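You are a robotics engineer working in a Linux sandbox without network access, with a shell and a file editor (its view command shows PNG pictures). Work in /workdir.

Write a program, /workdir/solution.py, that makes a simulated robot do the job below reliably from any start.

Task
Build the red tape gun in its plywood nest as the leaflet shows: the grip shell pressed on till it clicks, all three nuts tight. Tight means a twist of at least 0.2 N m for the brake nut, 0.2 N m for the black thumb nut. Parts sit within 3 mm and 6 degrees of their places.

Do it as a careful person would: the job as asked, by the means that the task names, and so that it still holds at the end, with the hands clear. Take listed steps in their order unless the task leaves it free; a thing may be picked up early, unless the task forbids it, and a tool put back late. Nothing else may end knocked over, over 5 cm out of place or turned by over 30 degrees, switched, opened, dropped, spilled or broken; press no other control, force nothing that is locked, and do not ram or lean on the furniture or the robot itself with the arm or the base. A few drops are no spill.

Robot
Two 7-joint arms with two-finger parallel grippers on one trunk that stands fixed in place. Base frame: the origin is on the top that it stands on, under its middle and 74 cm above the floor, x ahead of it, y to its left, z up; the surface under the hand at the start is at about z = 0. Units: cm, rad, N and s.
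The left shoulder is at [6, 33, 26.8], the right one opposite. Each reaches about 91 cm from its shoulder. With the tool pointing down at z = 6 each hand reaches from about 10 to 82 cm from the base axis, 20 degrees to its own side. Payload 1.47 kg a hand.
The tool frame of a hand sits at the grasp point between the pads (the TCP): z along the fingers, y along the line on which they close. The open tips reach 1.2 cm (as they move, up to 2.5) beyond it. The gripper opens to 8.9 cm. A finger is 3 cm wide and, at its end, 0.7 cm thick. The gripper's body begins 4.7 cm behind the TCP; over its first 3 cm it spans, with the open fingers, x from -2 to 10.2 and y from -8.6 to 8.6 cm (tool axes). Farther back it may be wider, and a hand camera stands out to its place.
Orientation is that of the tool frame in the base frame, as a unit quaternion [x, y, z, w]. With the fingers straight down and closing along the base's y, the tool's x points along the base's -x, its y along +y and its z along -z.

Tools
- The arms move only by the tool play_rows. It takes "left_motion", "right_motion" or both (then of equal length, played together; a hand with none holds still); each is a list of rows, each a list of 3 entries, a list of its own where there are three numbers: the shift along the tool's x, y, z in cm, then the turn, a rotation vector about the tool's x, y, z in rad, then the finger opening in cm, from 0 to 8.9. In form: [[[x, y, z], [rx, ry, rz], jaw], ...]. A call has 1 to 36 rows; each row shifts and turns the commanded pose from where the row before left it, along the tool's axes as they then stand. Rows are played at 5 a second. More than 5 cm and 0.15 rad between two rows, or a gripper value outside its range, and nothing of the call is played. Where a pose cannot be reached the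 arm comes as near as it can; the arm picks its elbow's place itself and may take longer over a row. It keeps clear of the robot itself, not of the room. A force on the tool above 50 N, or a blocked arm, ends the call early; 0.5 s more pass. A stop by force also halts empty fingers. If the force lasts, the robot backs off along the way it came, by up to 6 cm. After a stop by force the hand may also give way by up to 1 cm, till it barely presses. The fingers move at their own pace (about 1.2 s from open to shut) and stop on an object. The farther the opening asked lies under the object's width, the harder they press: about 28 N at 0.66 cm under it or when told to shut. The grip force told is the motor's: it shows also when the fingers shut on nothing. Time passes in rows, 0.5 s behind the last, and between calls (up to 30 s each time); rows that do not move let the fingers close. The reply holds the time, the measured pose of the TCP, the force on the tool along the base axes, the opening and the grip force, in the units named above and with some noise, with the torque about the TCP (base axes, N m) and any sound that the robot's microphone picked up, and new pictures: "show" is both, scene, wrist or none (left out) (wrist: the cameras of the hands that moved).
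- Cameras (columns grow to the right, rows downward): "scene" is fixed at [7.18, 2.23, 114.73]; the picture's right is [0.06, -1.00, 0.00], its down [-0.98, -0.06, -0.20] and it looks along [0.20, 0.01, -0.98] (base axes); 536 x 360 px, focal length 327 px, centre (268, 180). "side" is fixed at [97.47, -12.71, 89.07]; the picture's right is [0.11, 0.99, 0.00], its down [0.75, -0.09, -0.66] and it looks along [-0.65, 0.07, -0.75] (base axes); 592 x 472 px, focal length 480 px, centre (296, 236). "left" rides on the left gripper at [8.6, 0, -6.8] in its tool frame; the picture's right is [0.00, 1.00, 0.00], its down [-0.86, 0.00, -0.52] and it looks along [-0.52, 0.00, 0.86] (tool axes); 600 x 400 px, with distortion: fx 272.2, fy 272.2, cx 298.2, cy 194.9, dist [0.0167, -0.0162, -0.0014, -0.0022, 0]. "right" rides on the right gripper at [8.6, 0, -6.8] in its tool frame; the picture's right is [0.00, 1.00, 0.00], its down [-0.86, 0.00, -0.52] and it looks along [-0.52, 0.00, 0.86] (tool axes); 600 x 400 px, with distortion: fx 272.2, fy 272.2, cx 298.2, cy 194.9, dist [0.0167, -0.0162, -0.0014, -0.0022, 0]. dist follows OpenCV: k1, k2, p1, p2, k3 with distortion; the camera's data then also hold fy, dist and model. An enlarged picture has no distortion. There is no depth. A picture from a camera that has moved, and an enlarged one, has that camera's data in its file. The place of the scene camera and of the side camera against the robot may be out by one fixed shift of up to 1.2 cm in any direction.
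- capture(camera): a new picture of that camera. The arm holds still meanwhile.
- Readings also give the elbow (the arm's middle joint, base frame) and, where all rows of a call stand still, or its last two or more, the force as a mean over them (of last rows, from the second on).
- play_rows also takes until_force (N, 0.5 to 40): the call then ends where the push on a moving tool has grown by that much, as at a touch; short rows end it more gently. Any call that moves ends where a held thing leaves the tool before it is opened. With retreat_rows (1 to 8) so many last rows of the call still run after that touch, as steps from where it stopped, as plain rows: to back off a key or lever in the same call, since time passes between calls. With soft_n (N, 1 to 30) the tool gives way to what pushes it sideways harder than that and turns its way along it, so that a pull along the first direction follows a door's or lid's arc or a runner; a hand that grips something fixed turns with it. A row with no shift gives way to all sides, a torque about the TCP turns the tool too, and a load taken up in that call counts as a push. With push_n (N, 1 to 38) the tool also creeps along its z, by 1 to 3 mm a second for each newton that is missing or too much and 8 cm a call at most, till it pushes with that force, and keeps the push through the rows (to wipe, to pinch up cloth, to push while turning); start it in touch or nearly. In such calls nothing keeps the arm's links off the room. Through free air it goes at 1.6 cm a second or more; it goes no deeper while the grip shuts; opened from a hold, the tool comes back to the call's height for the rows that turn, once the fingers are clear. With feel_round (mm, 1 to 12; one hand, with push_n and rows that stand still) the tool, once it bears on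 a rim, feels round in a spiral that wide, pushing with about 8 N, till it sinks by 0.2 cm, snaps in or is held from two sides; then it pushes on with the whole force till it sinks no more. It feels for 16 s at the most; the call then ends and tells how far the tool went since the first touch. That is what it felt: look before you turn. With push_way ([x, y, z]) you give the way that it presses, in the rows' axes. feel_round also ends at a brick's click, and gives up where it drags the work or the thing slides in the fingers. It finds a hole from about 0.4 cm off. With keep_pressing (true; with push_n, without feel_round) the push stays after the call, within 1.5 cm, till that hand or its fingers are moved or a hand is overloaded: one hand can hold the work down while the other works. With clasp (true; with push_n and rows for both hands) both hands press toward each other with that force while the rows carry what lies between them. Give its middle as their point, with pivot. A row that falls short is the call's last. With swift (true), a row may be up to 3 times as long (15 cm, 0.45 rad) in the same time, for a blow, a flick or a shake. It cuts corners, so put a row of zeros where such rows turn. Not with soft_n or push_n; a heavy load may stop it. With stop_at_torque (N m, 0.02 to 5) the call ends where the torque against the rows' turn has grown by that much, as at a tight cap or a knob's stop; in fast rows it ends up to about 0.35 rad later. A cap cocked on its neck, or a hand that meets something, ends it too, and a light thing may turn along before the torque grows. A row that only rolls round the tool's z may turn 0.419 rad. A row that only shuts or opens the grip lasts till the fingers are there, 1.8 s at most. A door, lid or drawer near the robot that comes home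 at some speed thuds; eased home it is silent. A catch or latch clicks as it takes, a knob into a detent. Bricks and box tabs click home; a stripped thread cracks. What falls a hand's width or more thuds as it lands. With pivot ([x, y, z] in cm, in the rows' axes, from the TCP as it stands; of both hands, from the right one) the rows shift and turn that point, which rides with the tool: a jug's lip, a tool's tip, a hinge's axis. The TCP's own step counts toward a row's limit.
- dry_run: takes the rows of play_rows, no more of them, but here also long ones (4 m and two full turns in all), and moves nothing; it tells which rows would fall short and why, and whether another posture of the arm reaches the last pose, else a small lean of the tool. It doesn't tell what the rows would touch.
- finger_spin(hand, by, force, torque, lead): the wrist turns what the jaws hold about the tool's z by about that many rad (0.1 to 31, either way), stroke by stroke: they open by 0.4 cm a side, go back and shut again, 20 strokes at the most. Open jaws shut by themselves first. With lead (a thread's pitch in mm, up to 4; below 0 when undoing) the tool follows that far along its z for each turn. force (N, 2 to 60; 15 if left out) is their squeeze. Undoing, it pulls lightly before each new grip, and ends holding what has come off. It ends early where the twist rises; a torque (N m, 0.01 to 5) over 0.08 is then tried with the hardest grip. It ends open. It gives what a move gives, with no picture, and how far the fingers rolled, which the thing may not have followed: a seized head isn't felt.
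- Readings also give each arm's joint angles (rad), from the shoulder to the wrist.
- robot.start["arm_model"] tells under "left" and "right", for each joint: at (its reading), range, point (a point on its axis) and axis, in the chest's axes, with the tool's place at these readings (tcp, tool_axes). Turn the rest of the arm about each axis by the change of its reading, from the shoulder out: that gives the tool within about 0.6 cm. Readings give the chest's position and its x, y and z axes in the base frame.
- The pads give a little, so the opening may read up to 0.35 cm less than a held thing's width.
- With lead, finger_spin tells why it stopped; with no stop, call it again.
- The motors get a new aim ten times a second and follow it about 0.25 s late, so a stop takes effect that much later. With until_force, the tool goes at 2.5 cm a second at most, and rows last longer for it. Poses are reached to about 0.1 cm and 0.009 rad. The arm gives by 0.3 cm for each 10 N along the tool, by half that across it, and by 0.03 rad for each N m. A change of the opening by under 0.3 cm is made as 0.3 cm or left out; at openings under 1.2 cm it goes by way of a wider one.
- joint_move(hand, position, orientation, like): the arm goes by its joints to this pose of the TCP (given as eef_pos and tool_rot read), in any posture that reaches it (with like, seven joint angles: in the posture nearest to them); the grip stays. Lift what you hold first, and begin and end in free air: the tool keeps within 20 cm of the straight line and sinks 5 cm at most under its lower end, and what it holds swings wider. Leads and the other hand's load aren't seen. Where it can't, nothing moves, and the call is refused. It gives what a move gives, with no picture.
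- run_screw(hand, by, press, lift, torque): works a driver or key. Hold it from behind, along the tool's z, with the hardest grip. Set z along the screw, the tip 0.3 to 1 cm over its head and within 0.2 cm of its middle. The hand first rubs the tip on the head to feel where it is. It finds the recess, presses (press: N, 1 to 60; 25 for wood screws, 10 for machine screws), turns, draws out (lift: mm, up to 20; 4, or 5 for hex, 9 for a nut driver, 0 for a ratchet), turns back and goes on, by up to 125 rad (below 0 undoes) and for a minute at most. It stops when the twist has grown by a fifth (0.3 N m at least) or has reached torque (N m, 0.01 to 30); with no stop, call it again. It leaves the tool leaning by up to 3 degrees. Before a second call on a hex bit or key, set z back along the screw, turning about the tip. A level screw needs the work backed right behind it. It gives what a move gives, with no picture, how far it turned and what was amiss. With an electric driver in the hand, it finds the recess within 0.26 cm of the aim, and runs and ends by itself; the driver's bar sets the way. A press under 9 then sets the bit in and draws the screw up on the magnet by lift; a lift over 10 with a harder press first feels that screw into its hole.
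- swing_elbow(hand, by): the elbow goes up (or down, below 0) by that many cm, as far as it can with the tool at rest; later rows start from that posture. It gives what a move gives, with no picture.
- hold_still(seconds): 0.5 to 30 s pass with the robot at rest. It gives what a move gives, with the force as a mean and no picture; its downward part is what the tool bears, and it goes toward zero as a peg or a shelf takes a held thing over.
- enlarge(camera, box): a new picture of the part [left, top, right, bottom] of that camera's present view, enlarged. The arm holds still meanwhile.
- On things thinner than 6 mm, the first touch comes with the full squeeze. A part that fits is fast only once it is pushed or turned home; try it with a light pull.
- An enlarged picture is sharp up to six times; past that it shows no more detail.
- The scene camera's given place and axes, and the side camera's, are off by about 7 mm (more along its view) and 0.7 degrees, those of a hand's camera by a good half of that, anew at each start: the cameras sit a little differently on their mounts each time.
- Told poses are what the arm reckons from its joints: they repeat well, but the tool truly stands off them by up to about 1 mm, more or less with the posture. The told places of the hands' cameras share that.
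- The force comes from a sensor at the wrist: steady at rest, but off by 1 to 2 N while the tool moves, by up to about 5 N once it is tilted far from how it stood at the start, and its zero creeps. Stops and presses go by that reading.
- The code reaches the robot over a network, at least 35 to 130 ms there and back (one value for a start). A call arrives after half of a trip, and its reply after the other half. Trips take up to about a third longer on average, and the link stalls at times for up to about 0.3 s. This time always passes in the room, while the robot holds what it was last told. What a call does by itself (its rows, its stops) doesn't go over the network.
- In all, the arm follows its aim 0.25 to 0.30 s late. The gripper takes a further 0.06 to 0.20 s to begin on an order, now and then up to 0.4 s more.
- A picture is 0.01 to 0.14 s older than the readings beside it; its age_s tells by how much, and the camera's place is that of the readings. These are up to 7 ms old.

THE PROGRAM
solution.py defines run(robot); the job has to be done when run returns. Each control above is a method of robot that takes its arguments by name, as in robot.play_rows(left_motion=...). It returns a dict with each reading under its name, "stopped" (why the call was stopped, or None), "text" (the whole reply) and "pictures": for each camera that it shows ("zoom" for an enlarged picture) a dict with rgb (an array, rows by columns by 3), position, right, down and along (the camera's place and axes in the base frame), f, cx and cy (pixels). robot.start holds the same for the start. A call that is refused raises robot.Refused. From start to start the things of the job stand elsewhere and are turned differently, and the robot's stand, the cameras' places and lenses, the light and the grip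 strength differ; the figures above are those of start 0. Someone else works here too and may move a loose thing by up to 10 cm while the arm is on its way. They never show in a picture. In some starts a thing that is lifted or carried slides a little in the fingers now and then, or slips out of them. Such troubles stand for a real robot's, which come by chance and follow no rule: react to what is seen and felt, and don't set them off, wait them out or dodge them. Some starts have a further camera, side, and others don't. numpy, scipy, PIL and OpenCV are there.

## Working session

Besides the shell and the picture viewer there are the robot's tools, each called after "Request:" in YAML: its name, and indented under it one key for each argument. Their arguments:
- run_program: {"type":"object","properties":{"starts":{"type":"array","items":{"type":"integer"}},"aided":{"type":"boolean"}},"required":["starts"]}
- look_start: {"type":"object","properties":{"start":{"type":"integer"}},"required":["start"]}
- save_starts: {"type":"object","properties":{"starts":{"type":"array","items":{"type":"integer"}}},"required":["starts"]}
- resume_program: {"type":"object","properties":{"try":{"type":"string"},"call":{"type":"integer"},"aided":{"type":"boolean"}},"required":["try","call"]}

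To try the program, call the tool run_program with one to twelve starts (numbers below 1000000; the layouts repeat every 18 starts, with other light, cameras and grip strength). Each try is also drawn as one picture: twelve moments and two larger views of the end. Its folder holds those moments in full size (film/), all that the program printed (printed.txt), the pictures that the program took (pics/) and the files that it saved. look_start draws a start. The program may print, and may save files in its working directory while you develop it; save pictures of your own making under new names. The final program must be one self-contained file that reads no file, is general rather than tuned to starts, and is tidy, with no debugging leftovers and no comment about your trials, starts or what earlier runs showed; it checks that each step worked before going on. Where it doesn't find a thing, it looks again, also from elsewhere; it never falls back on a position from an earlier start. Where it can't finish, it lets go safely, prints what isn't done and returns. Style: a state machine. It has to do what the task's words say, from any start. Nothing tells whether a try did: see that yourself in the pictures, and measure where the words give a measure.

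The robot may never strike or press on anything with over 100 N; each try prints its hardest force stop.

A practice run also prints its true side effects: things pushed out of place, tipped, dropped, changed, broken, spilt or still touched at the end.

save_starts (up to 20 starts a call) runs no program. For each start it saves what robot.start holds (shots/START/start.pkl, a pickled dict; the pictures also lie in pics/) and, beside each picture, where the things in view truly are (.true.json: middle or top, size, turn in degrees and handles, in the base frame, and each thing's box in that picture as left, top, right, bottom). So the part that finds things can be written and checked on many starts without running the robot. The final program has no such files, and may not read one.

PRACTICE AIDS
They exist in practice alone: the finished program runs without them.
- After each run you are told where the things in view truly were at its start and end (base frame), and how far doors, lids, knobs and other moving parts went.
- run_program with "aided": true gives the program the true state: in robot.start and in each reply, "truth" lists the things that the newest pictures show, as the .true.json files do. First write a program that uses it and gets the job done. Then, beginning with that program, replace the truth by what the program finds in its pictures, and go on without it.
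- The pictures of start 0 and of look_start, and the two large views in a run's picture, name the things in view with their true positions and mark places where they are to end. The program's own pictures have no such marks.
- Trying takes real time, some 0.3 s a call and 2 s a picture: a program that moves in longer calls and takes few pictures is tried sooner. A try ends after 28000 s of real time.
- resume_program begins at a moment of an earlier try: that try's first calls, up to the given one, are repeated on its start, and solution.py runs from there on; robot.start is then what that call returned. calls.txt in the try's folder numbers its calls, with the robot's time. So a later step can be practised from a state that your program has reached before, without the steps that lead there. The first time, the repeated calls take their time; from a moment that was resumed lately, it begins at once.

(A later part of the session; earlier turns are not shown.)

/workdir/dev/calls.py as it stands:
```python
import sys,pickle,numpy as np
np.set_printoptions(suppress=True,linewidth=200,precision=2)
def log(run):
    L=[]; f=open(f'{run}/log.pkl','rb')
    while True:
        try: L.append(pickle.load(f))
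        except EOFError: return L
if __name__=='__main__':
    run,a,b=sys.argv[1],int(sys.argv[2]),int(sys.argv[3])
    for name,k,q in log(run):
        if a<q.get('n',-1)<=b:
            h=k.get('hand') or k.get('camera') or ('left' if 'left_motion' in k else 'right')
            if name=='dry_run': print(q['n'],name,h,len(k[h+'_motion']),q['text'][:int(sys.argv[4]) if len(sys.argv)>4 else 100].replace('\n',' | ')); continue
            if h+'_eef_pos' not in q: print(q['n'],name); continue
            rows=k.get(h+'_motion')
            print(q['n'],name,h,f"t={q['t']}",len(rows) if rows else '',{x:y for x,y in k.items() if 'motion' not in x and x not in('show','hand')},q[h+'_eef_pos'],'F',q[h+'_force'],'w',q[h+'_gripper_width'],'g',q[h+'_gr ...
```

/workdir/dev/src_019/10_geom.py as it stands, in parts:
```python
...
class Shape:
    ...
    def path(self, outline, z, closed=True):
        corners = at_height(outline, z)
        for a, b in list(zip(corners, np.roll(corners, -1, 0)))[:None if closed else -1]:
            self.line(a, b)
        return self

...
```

```bash
cd /workdir && grep -n -B12 -A25 "TROUBLE" runs/023_start7/out.txt | cut -c1-260 | head -120
```

```text
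80-   mv l to z=10.03 err=[0.05 0.03 0.04] rot=[-0.003 -0.004  0.003] F=[-0.6  0.2  0.3] w=1.03 
81-   fit tape wiper v64 s=0.40 d=[-0.02  0.01  0.01] r=[0.005 0.004 0.003]
82-   fit tape wiper v64 s=0.40 d=[-0.03  0.01  0.03] r=[0.007 0.005 0.005]
83-[231 t=460.8 cpu=71] lower tape wiper
84-   mv l to z=6.88 err=[0.07 0.   0.02] rot=[-0.002 -0.003  0.002] F=[-0.5  0.2  0.2] w=1.03 
85-[232 t=463.9 cpu=71] let_go tape wiper
86-[234 t=466.9 cpu=71] inspect tape wiper
87-   fit tape wiper v65 s=0.50 d=[ 0.11 -0.01 -0.05] r=[0.031] all: 0.50@-0.1 0.50@-0.1 0.19@1.1 0.18@1.9 0.18@0.7 0.15@2.3
88-[241 t=477.8 cpu=72] next_part tape wiper
89-[241 t=477.8 cpu=72] choose_part tape guide
90-[241 t=477.8 cpu=72] approach tape guide
91-   mv r to z=11.59 err=[-0.11 -7.01  6.95] rot=[ 0.004  0.006 -0.014] F=[ 0.  -1.2 -0.2] w=5.76 stopped in row 27 (left hand): the arm was blocked (arm near the other arm); the commanded pose is now the measured one
92:TROUBLE tape guide approach the right arm was stopped on its way: stopped in row 27 (left hand): the arm was blocked (arm near the other a
93-Trouble in approach: the right arm was stopped on its way: stopped in row 27 (left hand): the arm was blocked (arm near the other arm); the commanded pose is now the measured one
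94-[257 t=491.9 cpu=73] recover tape guide
95-[259 t=493.9 cpu=73] seek tape guide
96-   confirm tape guide [21.8 24.3  2.5] 0.72 (array([21.9, 24.4,  2.5]), array([0., 0., 1.])) v72 7s
97-   search tape guide (array([21.9, 24.4,  2.5]), 0.0) 19
98-[281 t=545.2 cpu=92] approach tape guide
99-   pick right w=1.10 tilt=-0.00 aside=0.18 overlap=1.92 tcp=[22.  25.1  5.5] -> carry
100-[291 t=554.9 cpu=92] locate tape guide
101-   fit tape guide v73 s=0.52 d=[-0.03  0.05 -0.  ] r=[ 0.001  0.    -0.001]
102-   fit tape guide v74 s=0.49 d=[ 0.    0.   -0.01] r=[ 0.001 -0.     0.002]
103-[294 t=556.1 cpu=93] grasp tape guide
104-[298 t=562.8 cpu=93] carry tape guide
105-[303 t=562.8 cpu=93] set_down tape guide
106-   fit tape guide v75 s=0.58 d=[ 0.07 -0.03  0.03] r=[-0.001  0.001 -0.013]
107-   fit tape guide v75 s=0.58 d=[ 0.06 -0.03  0.03] r=[-0.002  0.002 -0.014]
108:TROUBLE tape guide set_down there is no free spot for the tape guide
109-Trouble in set_down: there is no free spot for the tape guide
110-[484 t=562.8 cpu=99] recover tape guide
111-   mv r to z=15.45 err=[-0.02 -0.   -1.67] rot=[ 0.001  0.002 -0.   ] F=[-0.3 -0.9 -0.8] w=1.03 right hand out of reach, approached as far as the arm can: row 2 (row 2: the arm would meet the other arm; short by 1.5 cm and 0.0 rad)
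112:TROUBLE tape guide recover the right arm was stopped on its way: right hand out of reach, approached as far as the arm can: row 2 (row 2:
113-Trouble in recover: the right arm was stopped on its way: right hand out of reach, approached as far as the arm can: row 2 (row 2: the arm would meet the other arm; short by 1.5 cm and 0.0 rad)
114-[485 t=582.7 cpu=99] recover tape guide
115-   mv r to z=16.78 err=[ 0.01 -0.   -3.01] rot=[-0.001 -0.002  0.   ] F=[-0.2 -0.9 -0.7] w=1.03 right hand out of reach, approached as far as the arm can: row 1 (row 1: the arm would meet the other arm; short by 1.5 cm and 0.0 rad)
116:TROUBLE tape guide recover the right arm was stopped on its way: right hand out of reach, approached as far as the arm can: row 1 (row 1:
117-Trouble in recover: the right arm was stopped on its way: right hand out of reach, approached as far as the arm can: row 1 (row 1: the arm would meet the other arm; short by 1.5 cm and 0.0 rad)
118-[486 t=583.5 cpu=99] recover tape guide
119-   mv r to z=16.77 err=[-0. -0. -3.] rot=[0. 0. 0.] F=[-0.2 -0.8 -0.7] w=1.03 right hand out of reach, approached as far as the arm can: row 1 (row 1: the arm would meet the other arm; short by 1.5 cm and 0.0 rad)
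120:TROUBLE tape guide recover the right arm was stopped on its way: right hand out of reach, approached as far as the arm can: row 1 (row 1:
121-Trouble in recover: the right arm was stopped on its way: right hand out of reach, approached as far as the arm can: row 1 (row 1: the arm would meet the other arm; short by 1.5 cm and 0.0 rad)
122-[487 t=584.3 cpu=99] recover tape guide
123-   mv r to z=16.77 err=[-0. -0. -3.] rot=[0. 0. 0.] F=[-0.2 -0.8 -0.7] w=1.03 right hand out of reach, approached as far as the arm can: row 1 (row 1: the arm would meet the other arm; short by 1.5 cm and 0.0 rad)
124:TROUBLE tape guide recover the right arm was stopped on its way: right hand out of reach, approached as far as the arm can: row 1 (row 1:
125-Trouble in recover: the right arm was stopped on its way: right hand out of reach, approached as far as the arm can: row 1 (row 1: the arm would meet the other arm; short by 1.5 cm and 0.0 rad)
126-[488 t=585.1 cpu=99] recover tape guide
127-   mv r to z=16.77 err=[-0. -0. -3.] rot=[0. 0. 0.] F=[-0.2 -0.9 -0.6] w=1.03 right hand out of reach, approached as far as the arm can: row 1 (row 1: the arm would meet the other arm; short by 1.5 cm and 0.0 rad)
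128:TROUBLE tape guide recover the right arm was stopped on its way: right hand out of reach, approached as far as the arm can: row 1 (row 1:
129-Trouble in recover: the right arm was stopped on its way: right hand out of reach, approached as far as the arm can: row 1 (row 1: the arm would meet the other arm; short by 1.5 cm and 0.0 rad)
130-[489 t=585.9 cpu=99] recover tape guide
131-   mv r to z=16.77 err=[-0. -0. -3.] rot=[0. 0. 0.] F=[-0.3 -0.8 -0.6] w=1.03 right hand out of reach, approached as far as the arm can: row 1 (row 1: the arm would meet the other arm; short by 1.5 cm and 0.0 rad)
132:TROUBLE tape guide recover the right arm was stopped on its way: right hand out of reach, approached as far as the arm can: row 1 (row 1:
133-Trouble in recover: the right arm was stopped on its way: right hand out of reach, approached as far as the arm can: row 1 (row 1: the arm would meet the other arm; short by 1.5 cm and 0.0 rad)
134-[490 t=586.7 cpu=99] recover tape guide
135-   mv r to z=16.77 err=[-0. -0. -3.] rot=[0. 0. 0.] F=[-0.2 -0.8 -0.7] w=1.03 right hand out of reach, approached as far as the arm can: row 1 (row 1: the arm would meet the other arm; short by 1.5 cm and 0.0 rad)
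136:TROUBLE tape guide recover the right arm was stopped on its way: right hand out of reach, approached as far as the arm can: row 1 (row 1:
137-Trouble in recover: the right arm was stopped on its way: right hand out of reach, approached as far as the arm can: row 1 (row 1: the arm would meet the other arm; short by 1.5 cm and 0.0 rad)
138-[491 t=587.5 cpu=99] give_up tape guide
139-   mv r to z=20.77 err=[ 0.  0. -7.] rot=[0. 0. 0.] F=[-0.2 -0.9 -0.7] w=1.03 right hand out of reach, approached as far as the arm can: row 1 (row 1: the arm would meet the other arm; short by 1.0 cm and 0.0 rad)
140-   fit tape guide v76 s=0.61 d=[ 0.07 -0.03  0.03] r=[-0.001  0.001 -0.012]
141-   fit tape guide v76 s=0.61 d=[ 0.06 -0.03  0.03] r=[-0.002  0.001 -0.013]
142-[676 t=613.5 cpu=105] finish tape guide
143-[682 t=625.1 cpu=105] report tape guide
144-Not done, still to fit: tape guide, rubber roller, spacer sleeve, spacer sleeve, side plate, black thumb nut, black thumb nut, brake pad, tape hub, tape roll, brake spring, brass washer, brake nut.
```

```bash
cd /workdir && python dev/calls.py runs/023_start7 236 310 200 | cut -c1-330; python - <<'E'
import sys; sys.path.insert(0,'dev')
from calls import log
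for name,k,q in log('runs/023_start7'):
    if q.get('n') in (243,244,245,246,257,291,298,485) and name!='dry_run': print(q['n'],q.get('left_joint angles'),q.get('left_elbow'),q.get('left_eef_pos'),q.get('right_joint angles'),q.get('right_elbow'),q.get('right_eef_pos'))
E
```

```text
237 enlarge
238 dry_run left 8 every row is in reach
239 play_rows left t=476.6 36 {} [37.12, 2.44, 17.94] F [-0.7, 0.1, 0.2] w 1.76 g 0.2 el [8.0, 29.89, 56.3]  
240 play_rows left t=477.8 3 {} [36.94, 2.26, 17.39] F [-0.4, 0.1, 0.4] w 1.76 g 0.0 el [8.29, 29.81, 56.29]  
241 enlarge
242 dry_run left 9 every row is in reach
243 play_rows left t=484.4 24 {} [22.23, 74.05, 36.17] F [-0.5, 0.3, 0.2] w 1.76 g 0.1 el [5.18, 35.31, 56.5]  
244 dry_run right 12 right hand would fall short: row 10, 11, 12 (row 10: the arm would meet the other arm; short by 3.2 cm and 0.017 rad; another posture of the arm reaches the last pose)
245 dry_run right 12 right hand would fall short: row 10, 11, 12 (row 10: the arm would meet the other arm; short by 1.3 cm and 0.0 rad; another posture of the arm reaches the last pose)
246 dry_run right 12 right hand would fall short: row 11, 12 (row 11: the arm would meet the other arm; short by 9.2 cm and 0.0 rad; another posture of the arm reaches the last pose)
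247 dry_run right 12 right hand would fall short: row 10, 11, 12 (row 10: the arm would meet the other arm; short by 2.8 cm and 0.017 rad; another posture of the arm reaches the last pose)
248 dry_run right 12 right hand would fall short: row 10, 11, 12 (row 10: the arm would meet the other arm; short by 1.0 cm and 0.0 rad; another posture of the arm reaches the last pose)
249 dry_run right 12 right hand would fall short: row 11, 12 (row 11: the arm would meet the other arm; short by 9.1 cm and 0.0 rad; another posture of the arm reaches the last pose)
250 dry_run right 12 right hand would fall short: row 10, 11, 12 (row 10: the arm would meet the other arm; short by 2.6 cm and 0.017 rad; another posture of the arm reaches the last pose)
251 dry_run right 12 right hand would fall short: row 10, 11, 12 (row 10: the arm would meet the other arm; short by 0.7 cm and 0.0 rad; another posture of the arm reaches the last pose)
252 dry_run right 12 right hand would fall short: row 11, 12 (row 11: the arm would meet the other arm; short by 8.1 cm and 0.0 rad; another posture of the arm reaches the last pose)
253 dry_run right 12 right hand would fall short: row 10, 11, 12 (row 10: the arm would meet the other arm; short by 3.4 cm and 0.017 rad; another posture of the arm reaches the last pose)
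254 dry_run right 12 right hand would fall short: row 10, 11, 12 (row 10: the arm would meet the other arm; short by 1.6 cm and 0.0 rad; another posture of the arm reaches the last pose)
255 dry_run right 12 right hand would fall short: row 11, 12 (row 11: the arm would meet the other arm; short by 11.6 cm and 0.0 rad; another posture of the arm reaches the last pose)
256 dry_run right 12 every row is in reach
257 play_rows right t=491.9 30 {} [21.61, 17.21, 18.54] F [0.0, -1.2, -0.2] w 5.76 g 0.1 el [17.89, -24.11, 52.58] stopped in row 27 (left hand): the arm was blocked (arm near the other arm); the commanded pose is now the measured one 
258 play_rows right t=492.9 2 {} [21.7, 17.15, 18.64] F [-0.3, -0.5, 0.0] w 5.76 g 0.1 el [17.91, -24.18, 52.6]  
259 play_rows right t=493.9 2 {} [21.8, 17.16, 18.76] F [-0.2, -0.4, 0.2] w 5.76 g 0.0 el [17.91, -24.18, 52.6]  
260 dry_run right 7 right hand would fall short: row 3, 4, 5, 6, 7 (row 3: the arm would meet the other arm; short by 1.0 cm and 0.384 rad; another posture of the arm reaches the last pose)
261 dry_run right 7 every row is in reach
262 play_rows right t=500.3 28 {} [17.15, 16.11, 26.02] F [-0.2, -0.6, -0.2] w 5.76 g 0.1 el [26.49, -25.22, 46.9]  
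263 enlarge
264 dry_run right 7 right hand would fall short: row 2, 3, 4, 5, 6, 7 (row 2: the arm would meet the other arm; short by 2.5 cm and 0.716 rad; another posture of the arm reaches the last pose)
265 dry_run right 7 every row is in reach
266 play_rows right t=507.8 33 {} [25.34, 26.21, 26.04] F [-0.3, -0.7, -0.3] w 5.76 g 0.0 el [4.18, -10.51, 46.2]  
267 enlarge
268 dry_run right 4 every row is in reach
269 play_rows right t=511.6 15 {} [23.99, 21.18, 26.1] F [-0.3, -0.4, -0.3] w 5.76 g 0.0 el [-1.39, -13.0, 47.51]  
270 enlarge
271 dry_run right 9 right hand would fall short: row 4, 5, 6, 7, 8, 9 (row 4: the arm would meet the other arm; short by 1.1 cm and 0.541 rad; another posture of the arm reaches the last pose)
272 dry_run right 9 every row is in reach
273 play_rows right t=531.6 36 {} [16.28, 7.73, 19.45] F [-0.3, -0.5, -0.2] w 5.76 g 0.0 el [2.98, -30.61, 56.3]  
274 play_rows right t=534.0 9 {} [17.92, 17.57, 17.63] F [-0.2, -0.7, 0.2] w 5.76 g 0.1 el [13.6, -23.0, 53.81]  
275 enlarge
276 dry_run right 7 every row is in reach
277 play_rows right t=541.4 33 {} [24.8, 25.74, 17.61] F [-0.2, -1.0, 0.1] w 5.76 g 0.1 el [19.8, -16.19, 47.21]  
278 enlarge
279 dry_run right 4 every row is in reach
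280 play_rows right t=545.2 15 {} [23.56, 21.53, 17.55] F [0.0, -0.7, 0.0] w 5.76 g 0.1 el [15.7, -19.32, 51.3]  
281 enlarge
282 dry_run right 4 right hand would fall short: row 3, 4 (row 3: the arm would meet the other arm; short by 3.7 cm and 0.0 rad; another posture of the arm reaches the last pose)
283 dry_run right 8 right hand would fall short: row 6, 7, 8 (row 6: the arm would meet the other arm; short by 5.4 cm and 0.017 rad; another posture of the arm reaches the last pose)
284 dry_run right 8 right hand would fall short: row 6, 7, 8 (row 6: the arm would meet the other arm; short by 5.5 cm and 0.017 rad; another posture of the arm reaches the last pose)
285 dry_run right 4 right hand would fall short: row 3, 4 (row 3: the arm would meet the other arm; short by 7.1 cm and 0.0 rad; another posture of the arm reaches the last pose)
286 dry_run right 4 right hand would fall short: row 3 (row 3: the arm would meet the other arm; short by 0.9 cm and 0.0 rad; another posture of the arm reaches the last pose)
287 dry_run right 8 right hand would fall short: row 6, 7, 8 (row 6: the arm would meet the other arm; short by 5.3 cm and 0.017 rad; another posture of the arm reaches the last pose)
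288 dry_run right 8 right hand would fall short: row 6, 7, 8 (row 6: the arm would meet the other arm; short by 5.2 cm and 0.017 rad; another posture of the arm reaches the last pose)
289 dry_run right 4 right hand would fall short: row 3 (row 3: the arm would meet the other arm; short by 0.7 cm and 0.0 rad; another posture of the arm reaches the last pose)
290 dry_run right 4 every row is in reach
291 play_rows right t=554.9 7 {} [21.98, 25.1, 12.47] F [-0.3, -0.7, -0.1] w 2.23 g 0.0 el [17.38, -15.61, 48.1]  
292 enlarge
293 play_rows right t=556.1 2 {} [21.97, 25.16, 8.54] F [-0.3, -0.5, -0.1] w 2.23 g 0.0 el [18.4, -14.72, 46.72]  
294 enlarge
295 play_rows right t=557.2 2 {} [21.98, 25.15, 8.04] F [-0.2, -0.3, 0.1] w 2.23 g 0.0 el [18.39, -14.6, 46.6]  
296 play_rows right t=559.4 8 {'until_force': 5.0} [21.97, 25.08, 5.48] F [-0.2, -0.5, 0.0] w 2.23 g 0.1 el [18.82, -13.9, 45.71]  
297 play_rows right t=561.0 2 {} [21.93, 25.18, 5.48] F [-0.3, -0.7, 0.0] w 1.03 g 28.3 el [18.82, -13.78, 45.62]  
298 play_rows right t=562.8 6 {} [21.93, 25.15, 12.45] F [0.0, -0.7, -0.6] w 1.03 g 28.3 el [17.49, -15.61, 48.02]  
299 dry_run right 5 right hand would fall short: row 1 (row 1: the arm would meet the other arm; short by 2.2 cm and 0.0 rad; another posture of the arm reaches the last pose)
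300 dry_run right 5 right hand would fall short: row 1 (row 1: the arm would meet the other arm; short by 4.3 cm and 0.0 rad; another posture of the arm reaches the last pose)
301 dry_run right 8 right hand would fall short: row 1, 2, 3, 4, 5 (row 1: the arm would meet the other arm; short by 4.3 cm and 0.0 rad; another posture of the arm reaches the last pose)
302 dry_run right 8 right hand would fall short: row 1, 2, 3 (row 1: the arm would meet the other arm; short by 4.3 cm and 0.0 rad; another posture of the arm reaches the last pose)
303 dry_run right 5 right hand would fall short: row 1 (row 1: the arm would meet the other arm; short by 22.2 cm and 0.0 rad; another posture of the arm reaches the last pose)
304 enlarge
305 dry_run right 7 right hand would fall short: row 1 (row 1: the arm would meet the other arm; short by 2.3 cm and 0.0 rad; another posture of the arm reaches the last pose)
306 dry_run right 7 right hand would fall short: row 1 (row 1: the arm would meet the other arm; short by 4.3 cm and 0.0 rad; another posture of the arm reaches the last pose)
307 dry_run right 8 right hand would fall short: row 1, 2, 3 (row 1: the arm would meet the other arm; short by 4.3 cm and 0.0 rad; another posture of the arm reaches the last pose)
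308 dry_run right 8 right hand would fall short: row 1 (row 1: the arm would meet the other arm; short by 4.3 cm and 0.0 rad; another posture of the arm reaches the last pose)
309 dry_run right 7 right hand would fall short: row 1 (row 1: the arm would meet the other arm; short by 22.2 cm and 0.0 rad; another posture of the arm reaches the last pose)
310 dry_run right 7 right hand would fall short: row 1 (row 1: the arm would meet the other arm; short by 2.3 cm and 0.0 rad; another posture of the arm reaches the last pose)
243 [-0.719, -0.131, -0.435, 1.785, -0.059, 1.478, -1.548] [5.18, 35.31, 56.5] [22.23, 74.05, 36.17] [-0.356, -0.182, -0.759, 1.801, -0.124, 1.471, -1.494] [3.29, -35.79, 56.29] [21.94, -73.99, 35.98]
257 [-0.719, -0.131, -0.435, 1.785, -0.059, 1.478, -1.548] [5.18, 35.31, 56.5] [22.26, 74.04, 36.18] [0.326, 0.417, 1.07, 1.873, -0.401, 1.093, 0.688] [17.89, -24.11, 52.58] [21.61, 17.21, 18.54]
291 [-0.719, -0.131, -0.435, 1.785, -0.059, 1.478, -1.548] [5.18, 35.31, 56.5] [22.26, 74.05, 36.17] [0.853, 0.618, 0.569, 1.588, -0.367, 1.044, 2.217] [17.38, -15.61, 48.1] [21.98, 25.1, 12.47]
298 [-0.719, -0.131, -0.435, 1.785, -0.059, 1.478, -1.548] [5.18, 35.31, 56.5] [22.26, 74.04, 36.17] [0.848, 0.623, 0.578, 1.587, -0.375, 1.045, 2.222] [17.49, -15.61, 48.02] [21.93, 25.15, 12.45]
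485 [-0.719, -0.131, -0.435, 1.785, -0.059, 1.478, -1.548] [5.18, 35.31, 56.5] [22.26, 74.04, 36.17] [0.846, 0.606, 0.583, 1.573, -0.363, 1.072, 2.215] [17.31, -15.89, 48.4] [21.91, 25.15, 13.78]
```

```bash
cd /workdir && ls runs/023_start7 | grep -v "^st_\|^fit_"; ls runs/023_start7/film; cat runs/023_start7/printed.txt | tail -40 | cut -c1-300
```

```text
calls.txt
film
film.png
log.pkl
out.txt
pics
printed.txt
solution.py
views.pkl
00_0s.png
01_33s.png
02_52s.png
03_89s.png
04_120s.png
05_158s.png
06_198s.png
07_267s.png
08_344s.png
09_428s.png
10_508s.png
11_625s.png
TROUBLE tape guide recover the right arm was stopped on its way: right hand out of reach, approached as far as the arm can: row 2 (row 2:
TROUBLE tape guide recover the right arm was stopped on its way: right hand out of reach, approached as far as the arm can: row 1 (row 1:
TROUBLE tape guide recover the right arm was stopped on its way: right hand out of reach, approached as far as the arm can: row 1 (row 1:
TROUBLE tape guide recover the right arm was stopped on its way: right hand out of reach, approached as far as the arm can: row 1 (row 1:
TROUBLE tape guide recover the right arm was stopped on its way: right hand out of reach, approached as far as the arm can: row 1 (row 1:
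TROUBLE tape guide recover the right arm was stopped on its way: right hand out of reach, approached as far as the arm can: row 1 (row 1:
TROUBLE tape guide recover the right arm was stopped on its way: right hand out of reach, approached as far as the arm can: row 1 (row 1:
Not done, still to fit: tape guide, rubber roller, spacer sleeve, spacer sleeve, side plate, black thumb nut, black thumb nut, brake pad, tape hub, tape roll, b
 last: report 682
```

```bash
cd /workdir && grep -n -B7 -A9 "TROUBLE" runs/023_start6/out.txt | cut -c1-300
```

```text
98-[295 t=559.7 cpu=68] approach tape guide
99-   pick left w=4.83 tilt=-0.80 aside=0.00 overlap=2.62 tcp=[14.7 27.3  4.5] -> set_down
100-[319 t=573.6 cpu=70] locate tape guide
101-   fit tape guide v84 s=0.60 d=[-0.03 -0.01 -0.07] r=[-0.001  0.003 -0.005]
102-   fit tape guide v85 s=0.61 d=[ 0.05  0.02 -0.  ] r=[-0.001  0.     0.   ]
103-[322 t=574.8 cpu=70] grasp tape guide
104-   mv l to z=9.80 err=[-0.09 -0.04  0.36] rot=[-0.001 -0.002 -0.009] F=[-0.8  0.1 -0.7] w=6.01 left hand out of reach, approached as far as the arm can: row 1 (row 1: the arm would meet the robot's body; short by 0.3 cm and 0.0 rad)
105:TROUBLE tape guide grasp the left arm was stopped on its way: left hand out of reach, approached as far as the arm can: row 1 (row 1: t
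106-Trouble in grasp: the left arm was stopped on its way: left hand out of reach, approached as far as the arm can: row 1 (row 1: the arm would meet the robot's body; short by 0.3 cm and 0.0 rad)
107-[323 t=575.7 cpu=70] recover tape guide
108-[325 t=578.5 cpu=70] seek tape guide
109-   confirm tape guide [14.2 27.8  2.5] 0.64 (array([14.2, 27.8,  2.5]), array([-0.,  0.,  1.])) v91 6s
110-   search tape guide (array([14.2, 27.8,  2.5]), 0.0) 7
111-[348 t=620.9 cpu=77] approach tape guide
112-   pick right w=4.81 tilt=-0.80 aside=0.00 overlap=1.48 tcp=[14.9 27.3  5.5] -> set_down
113-[363 t=640.2 cpu=79] locate tape guide
114-   fit tape guide v92 s=0.63 d=[-0.05 -0.01  0.01] r=[ 0.003 -0.002 -0.001]
--
171-[449 t=782.4 cpu=97] let_go rubber roller
172-[451 t=785.4 cpu=97] inspect rubber roller
173-   fit rubber roller v117 s=0.73 d=[ 0.03  0.   -0.03] r=[0.003] all: 0.73@-0.0 0.73@-0.0 0.28@1.0 0.27@2.2 0.26@1.3 0.25@1.9
174-[457 t=790.7 cpu=97] next_part rubber roller
175-[457 t=790.7 cpu=97] choose_part spacer sleeve
176-[457 t=790.7 cpu=97] approach spacer sleeve
177-   mv r to z=12.71 err=[ 0.59 -0.26  5.75] rot=[ 0.008  0.003 -0.005] F=[-0.1  0.1  0.5] w=2.48 right hand out of reach, approached as far as the arm can: row 25 (row 25: the arm would meet the other arm; short by 0.4 cm and 0.0 rad)
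178:TROUBLE spacer sleeve approach the right arm was stopped on its way: right hand out of reach, approached as far as the arm can: row 25 (row 2
179-Trouble in approach: the right arm was stopped on its way: right hand out of reach, approached as far as the arm can: row 25 (row 25: the arm would meet the other arm; short by 0.4 cm and 0.0 rad)
180-[463 t=807.9 cpu=99] recover spacer sleeve
181-[465 t=811.2 cpu=99] seek spacer sleeve
182-   confirm spacer sleeve [12.6 16.6  2.6] 0.81 (array([12.6, 16.6,  2.6]), array([ 0., -0.,  1.])) v124 4s
183-   search spacer sleeve (array([12.6, 16.6,  2.6]), 0.0) 4
184-[489 t=848.4 cpu=103] approach spacer sleeve
185-   pick right w=1.30 tilt=0.30 aside=0.00 overlap=1.96 tcp=[12.6 16.1  5.6] -> set_down
186-[519 t=863.1 cpu=107] locate spacer sleeve
187-   fit spacer sleeve v125 s=0.81 d=[ 0.08 -0.04  0.01] r=[ 0.001  0.002 -0.   ]
--
376-[773 t=1521.2 cpu=133] choose_part tape hub
377-[773 t=1521.2 cpu=133] approach tape hub
378-   pick left w=8.60 tilt=3.14 aside=-0.50 overlap=0.12 tcp=[ 22.8 -35.6   1.3] -> set_down
379-[777 t=1535.8 cpu=134] locate tape hub
380-   fit tape hub v195 s=0.37 d=[-0.01 -0.02 -0.04] r=[0.002 0.002 0.004]
381-   fit tape hub v196 s=0.37 d=[-0.01 -0.01 -0.02] r=[0.002 0.002 0.004]
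382-[780 t=1536.9 cpu=134] grasp tape hub
383:TROUBLE tape hub grasp the tape hub is not between the fingers
384-Trouble in grasp: the tape hub is not between the fingers
385-[783 t=1543.4 cpu=134] recover tape hub
386-[785 t=1547.0 cpu=134] seek tape hub
387-   confirm tape hub [ 23.  -36.3   2. ] 0.6 (array([ 23. , -36.3,   2. ]), array([ 0., -0.,  1.])) v202 6s
388-   search tape hub (array([ 23. , -36.3,   2. ]), 0.0) 7
389-[826 t=1585.8 cpu=142] approach tape hub
390-   mv l to z=8.29 err=[0.17 0.48 9.53] rot=[0.002 0.003 0.005] F=[-0.2 -1.4 -1.7] w=8.88 left hand out of reach, approached as far as the arm can: row 29 (row 29: the arm is stretched; short by 0.4 cm and 0.0 rad)
391:TROUBLE tape hub approach the left arm was stopped on its way: left hand out of reach, approached as far as the arm can: row 29 (row 29:
392-Trouble in approach: the left arm was stopped on its way: left hand out of reach, approached as far as the arm can: row 29 (row 29: the arm is stretched; short by 0.4 cm and 0.0 rad)
393-[830 t=1603.5 cpu=142] recover tape hub
394-[832 t=1606.3 cpu=142] seek tape hub
395-   confirm tape hub [ 23.  -36.2   2. ] 0.59 (array([ 23. , -36.2,   2. ]), array([0., 0., 1.])) v208 5s
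396-   search tape hub (array([ 23. , -36.2,   2. ]), 0.0) 5
397-[878 t=1623.6 cpu=148] approach tape hub
398-   pick left w=8.60 tilt=-3.14 aside=-1.00 overlap=0.10 tcp=[ 23.  -35.2   1.3] -> set_down
399-[890 t=1634.8 cpu=149] locate tape hub
400-   fit tape hub v209 s=0.39 d=[ 0.01 -0.03 -0.01] r=[0.002 0.002 0.004]
```

```bash
cd /workdir && grep -n -B9 -A12 "TROUBLE" runs/023_start9/out.txt | cut -c1-300
```

```text
342-   fit brake pad v161 s=0.59 d=[0.03 0.1  0.04] r=[0.012] all: 0.59@0.0 0.38@0.1 0.24@0.5 0.17@0.9 0.10@5.1 0.08@5.2
343-[615 t=1313.1 cpu=113] next_part brake pad
344-[615 t=1313.1 cpu=113] choose_part tape hub
345-[615 t=1313.1 cpu=113] approach tape hub
346-   pick left w=8.60 tilt=-3.14 aside=-0.50 overlap=0.08 tcp=[ 22.7 -31.5   1.3] -> set_down
347-[619 t=1328.4 cpu=114] locate tape hub
348-   fit tape hub v163 s=0.46 d=[ 0.08 -0.01  0.06] r=[-0.    -0.002 -0.003]
349-   fit tape hub v164 s=0.50 d=[-0.    0.01 -0.  ] r=[-0.    -0.001 -0.003]
350-[622 t=1329.6 cpu=114] grasp tape hub
351:TROUBLE tape hub grasp the tape hub is not between the fingers
352-Trouble in grasp: the tape hub is not between the fingers
353-[625 t=1335.7 cpu=114] recover tape hub
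354-[627 t=1339.4 cpu=114] seek tape hub
355-   confirm tape hub [ 22.7 -32.    2. ] 0.59 (array([ 22.6, -32.1,   2. ]), array([0., 0., 1.])) v170 6s
356-   search tape hub (array([ 22.6, -32.1,   2. ]), 0.0) 6
357-[649 t=1360.2 cpu=120] approach tape hub
358-   pick left w=2.20 tilt=0.00 aside=0.00 overlap=0.76 tcp=[ 22.6 -32.1   5.7] -> carry
359-[651 t=1370.9 cpu=122] locate tape hub
360-   fit tape hub v171 s=0.44 d=[-0.01  0.02  0.02] r=[-0.001 -0.001 -0.004]
361-   fit tape hub v172 s=0.48 d=[-0.01  0.01  0.01] r=[-0.001 -0.001 -0.004]
362-[654 t=1372.3 cpu=122] grasp tape hub
363-[658 t=1378.6 cpu=122] carry tape hub
--
494-[844 t=1595.6 cpu=138] tighten brake nut
495-   spin 20.001 [ 26.43 -12.64  10.57] 
496-   spin 17.279 [ 26.4  -12.68  10.37] 
497-   spin 0.873 [ 26.36 -12.74  10.36] the twist at the wrist rose to the torque asked for
498-[853 t=1759.4 cpu=138] inspect brake nut
499-   fit brake nut v219 s=0.72 d=[ 0.05  0.04 -0.05] r=[0.009] all: 0.72@-0.0 0.28@0.9 0.20@1.3 0.20@0.5 0.16@1.7
500-[859 t=1765.0 cpu=139] next_part brake nut
501-[859 t=1765.0 cpu=139] choose_part 
502-[859 t=1765.0 cpu=139] finish 
503:TROUBLE  finish the right arm found no way to its rest
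504-Trouble in finish: the right arm found no way to its rest
505-[886 t=1771.6 cpu=139] report 
506-The tape gun is built.
```

```bash
cd /workdir && sed -n 111,135p runs/023_start6/out.txt | cut -c1-220; sed -n 184,205p runs/023_start6/out.txt | cut -c1-220;  sed -n 397,440p runs/023_start6/out.txt | cut -c1-220; python dev/calls.py runs/023_start9 850 890 200 | cut -c1-300
```

```text
[348 t=620.9 cpu=77] approach tape guide
   pick right w=4.81 tilt=-0.80 aside=0.00 overlap=1.48 tcp=[14.9 27.3  5.5] -> set_down
[363 t=640.2 cpu=79] locate tape guide
   fit tape guide v92 s=0.63 d=[-0.05 -0.01  0.01] r=[ 0.003 -0.002 -0.001]
   fit tape guide v93 s=0.59 d=[ 0.   -0.03  0.01] r=[ 0.001 -0.001 -0.   ]
[366 t=641.4 cpu=79] grasp tape guide
[370 t=648.9 cpu=79] set_down tape guide
   fit tape guide v94 s=0.57 d=[-0.03  0.05  0.01] r=[ 0.003 -0.003  0.001]
   fit tape guide v94 s=0.54 d=[-0.09  0.06  0.09] r=[-0.001  0.028 -0.001]
   mv r to z=6.93 err=[-0.02 -0.07 -0.08] rot=[ 0.003 -0.003 -0.001] F=[-0.8  0.5  0.8] w=4.8 
   mv r to z=5.33 err=[-0.03 -0.04  0.11] rot=[ 0.003 -0.001 -0.001] F=[-0.9  0.4  2. ] w=4.8 TOUCH
   mv r to z=12.44 err=[ 0.03 -0.02  0.03] rot=[0. 0. 0.] F=[-0.9  0.6  1.4] w=5.49 
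[376 t=659.1 cpu=79] seek tape guide
   confirm tape guide [13.9  6.8  2.5] 0.7 (array([14. ,  6.8,  2.5]), array([-0.,  0.,  1.])) v100 6s
   search tape guide (array([14. ,  6.8,  2.5]), 0.0) 14
[396 t=699.6 cpu=93] approach tape guide
   pick right w=1.10 tilt=0.00 aside=0.00 overlap=1.92 tcp=[14.2  6.   5.5] -> carry
[398 t=713.3 cpu=94] locate tape guide
   fit tape guide v101 s=0.52 d=[ 0.03  0.02 -0.  ] r=[-0.002  0.001 -0.002]
   fit tape guide v102 s=0.56 d=[ 0.01 -0.01 -0.01] r=[-0.001  0.001  0.003]
[401 t=714.6 cpu=94] grasp tape guide
[405 t=721.4 cpu=94] carry tape guide
[407 t=727.9 cpu=94] align tape guide
   fit tape guide v103 s=0.65 d=[ 0.02  0.03 -0.01] r=[ 0.006  0.008 -0.014]
   fit tape guide v103 s=0.65 d=[ 0.03  0.04 -0.01] r=[ 0.006  0.008 -0.015]
[489 t=848.4 cpu=103] approach spacer sleeve
   pick right w=1.30 tilt=0.30 aside=0.00 overlap=1.96 tcp=[12.6 16.1  5.6] -> set_down
[519 t=863.1 cpu=107] locate spacer sleeve
   fit spacer sleeve v125 s=0.81 d=[ 0.08 -0.04  0.01] r=[ 0.001  0.002 -0.   ]
   fit spacer sleeve v126 s=0.79 d=[0.02 0.01 0.  ] r=[ 0.  0. -0.]
[522 t=864.3 cpu=107] grasp spacer sleeve
[526 t=871.2 cpu=107] set_down spacer sleeve
   fit spacer sleeve v127 s=0.62 d=[ 0.01  0.03 -0.01] r=[0.008 0.002 0.009]
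   fit spacer sleeve v127 s=0.60 d=[-0.01  0.04  0.02] r=[0.011 0.004 0.008]
   mv r to z=7.14 err=[ 0.02  0.02 -0.04] rot=[-0.006  0.004  0.   ] F=[ 0.1 -0.3  0.3] w=1.27 
   mv r to z=5.54 err=[-0.02  0.09  0.08] rot=[-0.006  0.004  0.   ] F=[ 0.3 -0.1  1.3] w=1.27 TOUCH
   mv r to z=12.62 err=[ 0.05 -0.09  0.08] rot=[0.003 0.    0.   ] F=[ 0.1 -0.1  0.3] w=1.96 
[532 t=880.0 cpu=107] seek spacer sleeve
   confirm spacer sleeve [14.   6.9  2.6] 0.79 (array([13.9,  6.9,  2.6]), array([0., 0., 1.])) v133 2s
   search spacer sleeve (array([13.9,  6.9,  2.6]), 0.0) 3
[550 t=909.9 cpu=110] approach spacer sleeve
   pick right w=1.30 tilt=-0.00 aside=0.00 overlap=1.92 tcp=[13.9  6.9  5.7] -> carry
[552 t=919.1 cpu=111] locate spacer sleeve
   fit spacer sleeve v134 s=0.80 d=[-0.   -0.02  0.  ] r=[-0.     0.003  0.001]
   fit spacer sleeve v135 s=0.77 d=[ 0.02  0.02 -0.  ] r=[-0.     0.002  0.002]
[555 t=920.4 cpu=111] grasp spacer sleeve
[559 t=927.2 cpu=111] carry spacer sleeve
[878 t=1623.6 cpu=148] approach tape hub
   pick left w=8.60 tilt=-3.14 aside=-1.00 overlap=0.10 tcp=[ 23.  -35.2   1.3] -> set_down
[890 t=1634.8 cpu=149] locate tape hub
   fit tape hub v209 s=0.39 d=[ 0.01 -0.03 -0.01] r=[0.002 0.002 0.004]
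   fit tape hub v210 s=0.38 d=[ 0.03 -0.01 -0.03] r=[0.002 0.002 0.002]
[893 t=1636.0 cpu=149] approach tape hub
   pick left w=7.32 tilt=0.30 aside=0.00 overlap=1.28 tcp=[ 23.1 -36.    3.3] -> set_down
[895 t=1639.7 cpu=150] locate tape hub
   fit tape hub v211 s=0.47 d=[-0.03  0.01  0.01] r=[0.    0.    0.001]
   fit tape hub v212 s=0.43 d=[ 0.01 -0.    0.03] r=[ 0. -0. -0.]
[898 t=1640.9 cpu=150] grasp tape hub
[902 t=1647.9 cpu=150] set_down tape hub
   fit tape hub v213 s=0.41 d=[ 0.02 -0.04  0.04] r=[-0.    -0.003 -0.   ]
   fit tape hub v213 s=0.35 d=[-0.01 -0.05  0.13] r=[0.001 0.015 0.001]
   mv l to z=4.87 err=[ 0.09 -0.   -0.  ] rot=[-0.001  0.003 -0.001] F=[ 0.5 -1.1 -1.8] w=7.4 
   mv l to z=3.27 err=[ 0.08 -0.06  0.09] rot=[-0.001  0.003 -0.001] F=[ 0.3 -0.7 -0.9] w=7.4 TOUCH
   mv l to z=10.36 err=[-0.05  0.01 -0.03] rot=[0. 0. 0.] F=[ 0.4 -1.  -1.7] w=8.0 
[908 t=1657.8 cpu=150] seek tape hub
   confirm tape hub [14.  -8.3  2. ] 0.54 (array([14.1, -8.2,  2. ]), array([0., 0., 1.])) v219 4s
   search tape hub (array([14.1, -8.2,  2. ]), 0.0) 4
[927 t=1691.7 cpu=155] approach tape hub
   pick left w=2.20 tilt=0.00 aside=0.00 overlap=0.76 tcp=[14.  -8.2  5.6] -> carry
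[929 t=1700.4 cpu=157] locate tape hub
   fit tape hub v220 s=0.41 d=[0.01 0.01 0.01] r=[-0.001  0.001 -0.001]
   fit tape hub v221 s=0.34 d=[ 0.02 -0.06 -0.  ] r=[-0.  0.  0.]
[932 t=1701.7 cpu=158] grasp tape hub
[936 t=1707.7 cpu=158] carry tape hub
[938 t=1711.0 cpu=158] align tape hub
   fit tape hub v222 s=0.43 d=[-0.02 -0.04 -0.  ] r=[-0.002 -0.002 -0.   ]
   fit tape hub v222 s=0.35 d=[-0.03 -0.04  0.05] r=[-0.003  0.008  0.   ]
   fit frame v222 s=0.60 d=[ 0.   -0.01 -0.01] r=[ 0.001 -0.    -0.007]
   fit tape hub v224 s=0.42 d=[-0.02 -0.03 -0.  ] r=[-0.002 -0.001 -0.   ]
   fit tape hub v224 s=0.42 d=[-0.02 -0.03  0.  ] r=[-0.002 -0.002  0.   ]
   fit frame v224 s=0.60 d=[ 0.01 -0.01 -0.01] r=[ 0. -0.  0.]
[945 t=1714.7 cpu=158] engage tape hub
   mv l to z=13.92 err=[-0.02 -0.05  0.07] rot=[ 0.    -0.003 -0.003] F=[ 0.2 -1.2 -2.1] w=2.16 
   fit tape hub v226 s=0.45 d=[-0.03 -0.04  0.  ] r=[-0.002 -0.002 -0.   ]
   fit tape hub v226 s=0.38 d=[-0.04 -0.03  0.05] r=[-0.002  0.005  0.   ]
[947 t=1716.9 cpu=158] lower tape hub
   mv l to z=7.23 err=[ 0.   -0.01  5.02] rot=[-0.004 -0.004 -0.004] F=[ 0.1 -1.1 -2.1] w=2.16 TOUCH
   mv l to z=12.55 err=[-0.01 -0.03  0.05] rot=[0.006 0.011 0.   ] F=[ 0.2 -1.1 -2.2] w=2.16 
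   mv l to z=7.23 err=[ 0.08  0.02 -0.02] rot=[ 0.002  0.009 -0.   ] F=[ 0.  -1.2 -1.8] w=2.16 
[950 t=1725.0 cpu=158] let_go tape hub
[952 t=1728.0 cpu=158] inspect tape hub
851 play_rows right t=1732.8 2 {} [26.5, -12.67, 10.34] F [0.1, 0.1, 0.8] w 3.91 g 0.1 el [15.31, -30.99, 55.01]  
852 finger_spin right t=1757.6  {'by': 20.0, 'force': 20.0, 'torque': 0.32, 'lead': 1.25} [26.36, -12.74, 10.36] F [0.1, 0.1, 0.7] w 4.01 g 0.0 el [27.81, -38.5, 46.29] the twist at the wrist rose to the torque asked for 
853 play_rows right t=1759.4 6 {} [26.32, -12.75, 17.36] F [0.2, 0.3, 0.4] w 3.67 g 0.0 el [26.81, -40.01, 46.91]  
854 dry_run right 3 every row is in reach
855 play_rows right t=1761.2 5 {} [25.17, -17.46, 18.32] F [0.4, 0.0, 0.8] w 3.67 g 0.0 el [25.41, -44.92, 45.98]  
856 enlarge
857 dry_run right 5 every row is in reach
858 play_rows right t=1765.0 15 {} [31.25, -13.85, 18.3] F [0.4, 0.4, 0.7] w 3.67 g 0.1 el [27.6, -41.1, 45.69]  
859 enlarge
860 dry_run left 3 every row is in reach
861 play_rows left t=1767.0 4 {} [21.95, 73.99, 36.02] F [0.9, -0.5, -0.4] w 3.79 g 0.1 el [-0.9, 38.18, 55.29]  
862 dry_run right 9 right hand would fall short: row 6, 7, 8, 9 (row 6: joint 6, 7 at its end (1 is at the shoulder); short by 5.0 cm and 0.052 rad; another posture of the arm reaches the last pose)
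863 dry_run right 9 right hand would fall short: row 7, 8, 9 (row 7: joint 6, 7 at its end (1 is at the shoulder); short by 8.0 cm and 0.087 rad; another posture of the arm reaches the last pose)
864 dry_run right 9 right hand would fall short: row 6, 7, 8, 9 (row 6: joint 6, 7 at its end (1 is at the shoulder); short by 7.2 cm and 0.07 rad; another posture of the arm reaches the last pose)
865 dry_run right 9 right hand would fall short: row 5, 6, 7, 8, 9 (row 5: joint 6, 7 at its end (1 is at the shoulder); short by 1.9 cm and 0.017 rad; another posture of the arm reaches the last pose)
866 dry_run right 8 right hand would fall short: row 5, 6, 7, 8 (row 5: joint 6, 7 at its end (1 is at the shoulder); short by 1.3 cm and 0.017 rad; another posture of the arm reaches the last pose)
867 dry_run right 8 right hand would fall short: row 6, 7, 8 (row 6: joint 6, 7 at its end (1 is at the shoulder); short by 5.6 cm and 0.105 rad; another posture of the arm reaches the last pose)
868 dry_run right 8 right hand would fall short: row 5, 6, 7, 8 (row 5: joint 6, 7 at its end (1 is at the shoulder); short by 3.0 cm and 0.035 rad; another posture of the arm reaches the last pose)
869 dry_run right 8 right hand would fall short: row 5, 6, 7, 8 (row 5: joint 6, 7 at its end (1 is at the shoulder); short by 7.4 cm and 0.122 rad; another posture of the arm reaches the last pose)
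870 dry_run right 7 right hand would fall short: row 5, 6, 7 (row 5: joint 6, 7 at its end (1 is at the shoulder); short by 5.3 cm and 0.14 rad; another posture of the arm reaches the last pose)
871 dry_run right 7 right hand would fall short: row 5, 6, 7 (row 5: joint 6, 7 at its end (1 is at the shoulder); short by 3.3 cm and 0.105 rad; another posture of the arm reaches the last pose)
872 dry_run right 7 right hand would fall short: row 5, 6, 7 (row 5: joint 6, 7 at its end (1 is at the shoulder); short by 9.9 cm and 0.209 rad; another posture of the arm reaches the last pose)
873 dry_run right 7 right hand would fall short: row 5, 6, 7 (row 5: joint 6, 7 at its end (1 is at the shoulder); short by 8.8 cm and 0.244 rad; another posture of the arm reaches the last pose)
874 play_rows right t=1771.6 14 {} [25.14, -17.4, 18.36] F [0.3, 0.3, 0.9] w 3.67 g 0.0 el [15.08, -41.2, 53.89]  
875 dry_run right 9 right hand would fall short: row 7, 8, 9 (row 7: joint 6, 7 at its end (1 is at the shoulder); short by 7.2 cm and 0.192 rad; another posture of the arm reaches the last pose)
876 dry_run right 9 right hand would fall short: row 7, 8, 9 (row 7: joint 6, 7 at its end (1 is at the shoulder); short by 2.6 cm and 0.087 rad; another posture of the arm reaches the last pose)
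877 dry_run right 9 right hand would fall short: row 7, 8, 9 (row 7: joint 6, 7 at its end (1 is at the shoulder); short by 8.6 cm and 0.227 rad; another posture of the arm reaches the last pose)
878 dry_run right 9 right hand would fall short: row 7, 8, 9 (row 7: joint 6, 7 at its end (1 is at the shoulder); short by 10.5 cm and 0.297 rad; another posture of the arm reaches the last pose)
879 dry_run right 8 right hand would fall short: row 6, 7, 8 (row 6: joint 6, 7 at its end (1 is at the shoulder); short by 4.6 cm and 0.175 rad; another posture of the arm reaches the last pose)
880 dry_run right 8 right hand would fall short: row 6, 7, 8 (row 6: joint 6, 7 at its end (1 is at the shoulder); short by 1.0 cm and 0.052 rad; another posture of the arm reaches the last pose)
881 dry_run right 8 right hand would fall short: row 6, 7, 8 (row 6: joint 6, 7 at its end (1 is at the shoulder); short by 5.7 cm and 0.209 rad; another posture of the arm reaches the last pose)
882 dry_run right 8 right hand would fall short: row 6, 7, 8 (row 6: joint 6, 7 at its end (1 is at the shoulder); short by 7.2 cm and 0.279 rad; another posture of the arm reaches the last pose)
883 dry_run right 8 right hand would fall short: row 6, 7, 8 (row 6: joint 6, 7 at its end (1 is at the shoulder); short by 1.7 cm and 0.105 rad; another posture of the arm reaches the last pose)
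884 dry_run right 8 right hand would fall short: row 6, 7, 8 (row 6: joint 6, 7 at its end (1 is at the shoulder); short by 0.9 cm and 0.052 rad; another posture of the arm reaches the last pose)
885 dry_run right 8 right hand would fall short: row 6, 7, 8 (row 6: joint 6, 7 at its end (1 is at the shoulder); short by 4.8 cm and 0.244 rad; another posture of the arm reaches the last pose)
886 dry_run right 8 right hand would fall short: row 6, 7, 8 (row 6: joint 6, 7 at its end (1 is at the shoulder); short by 3.3 cm and 0.209 rad; another posture of the arm reaches the last pose)
```

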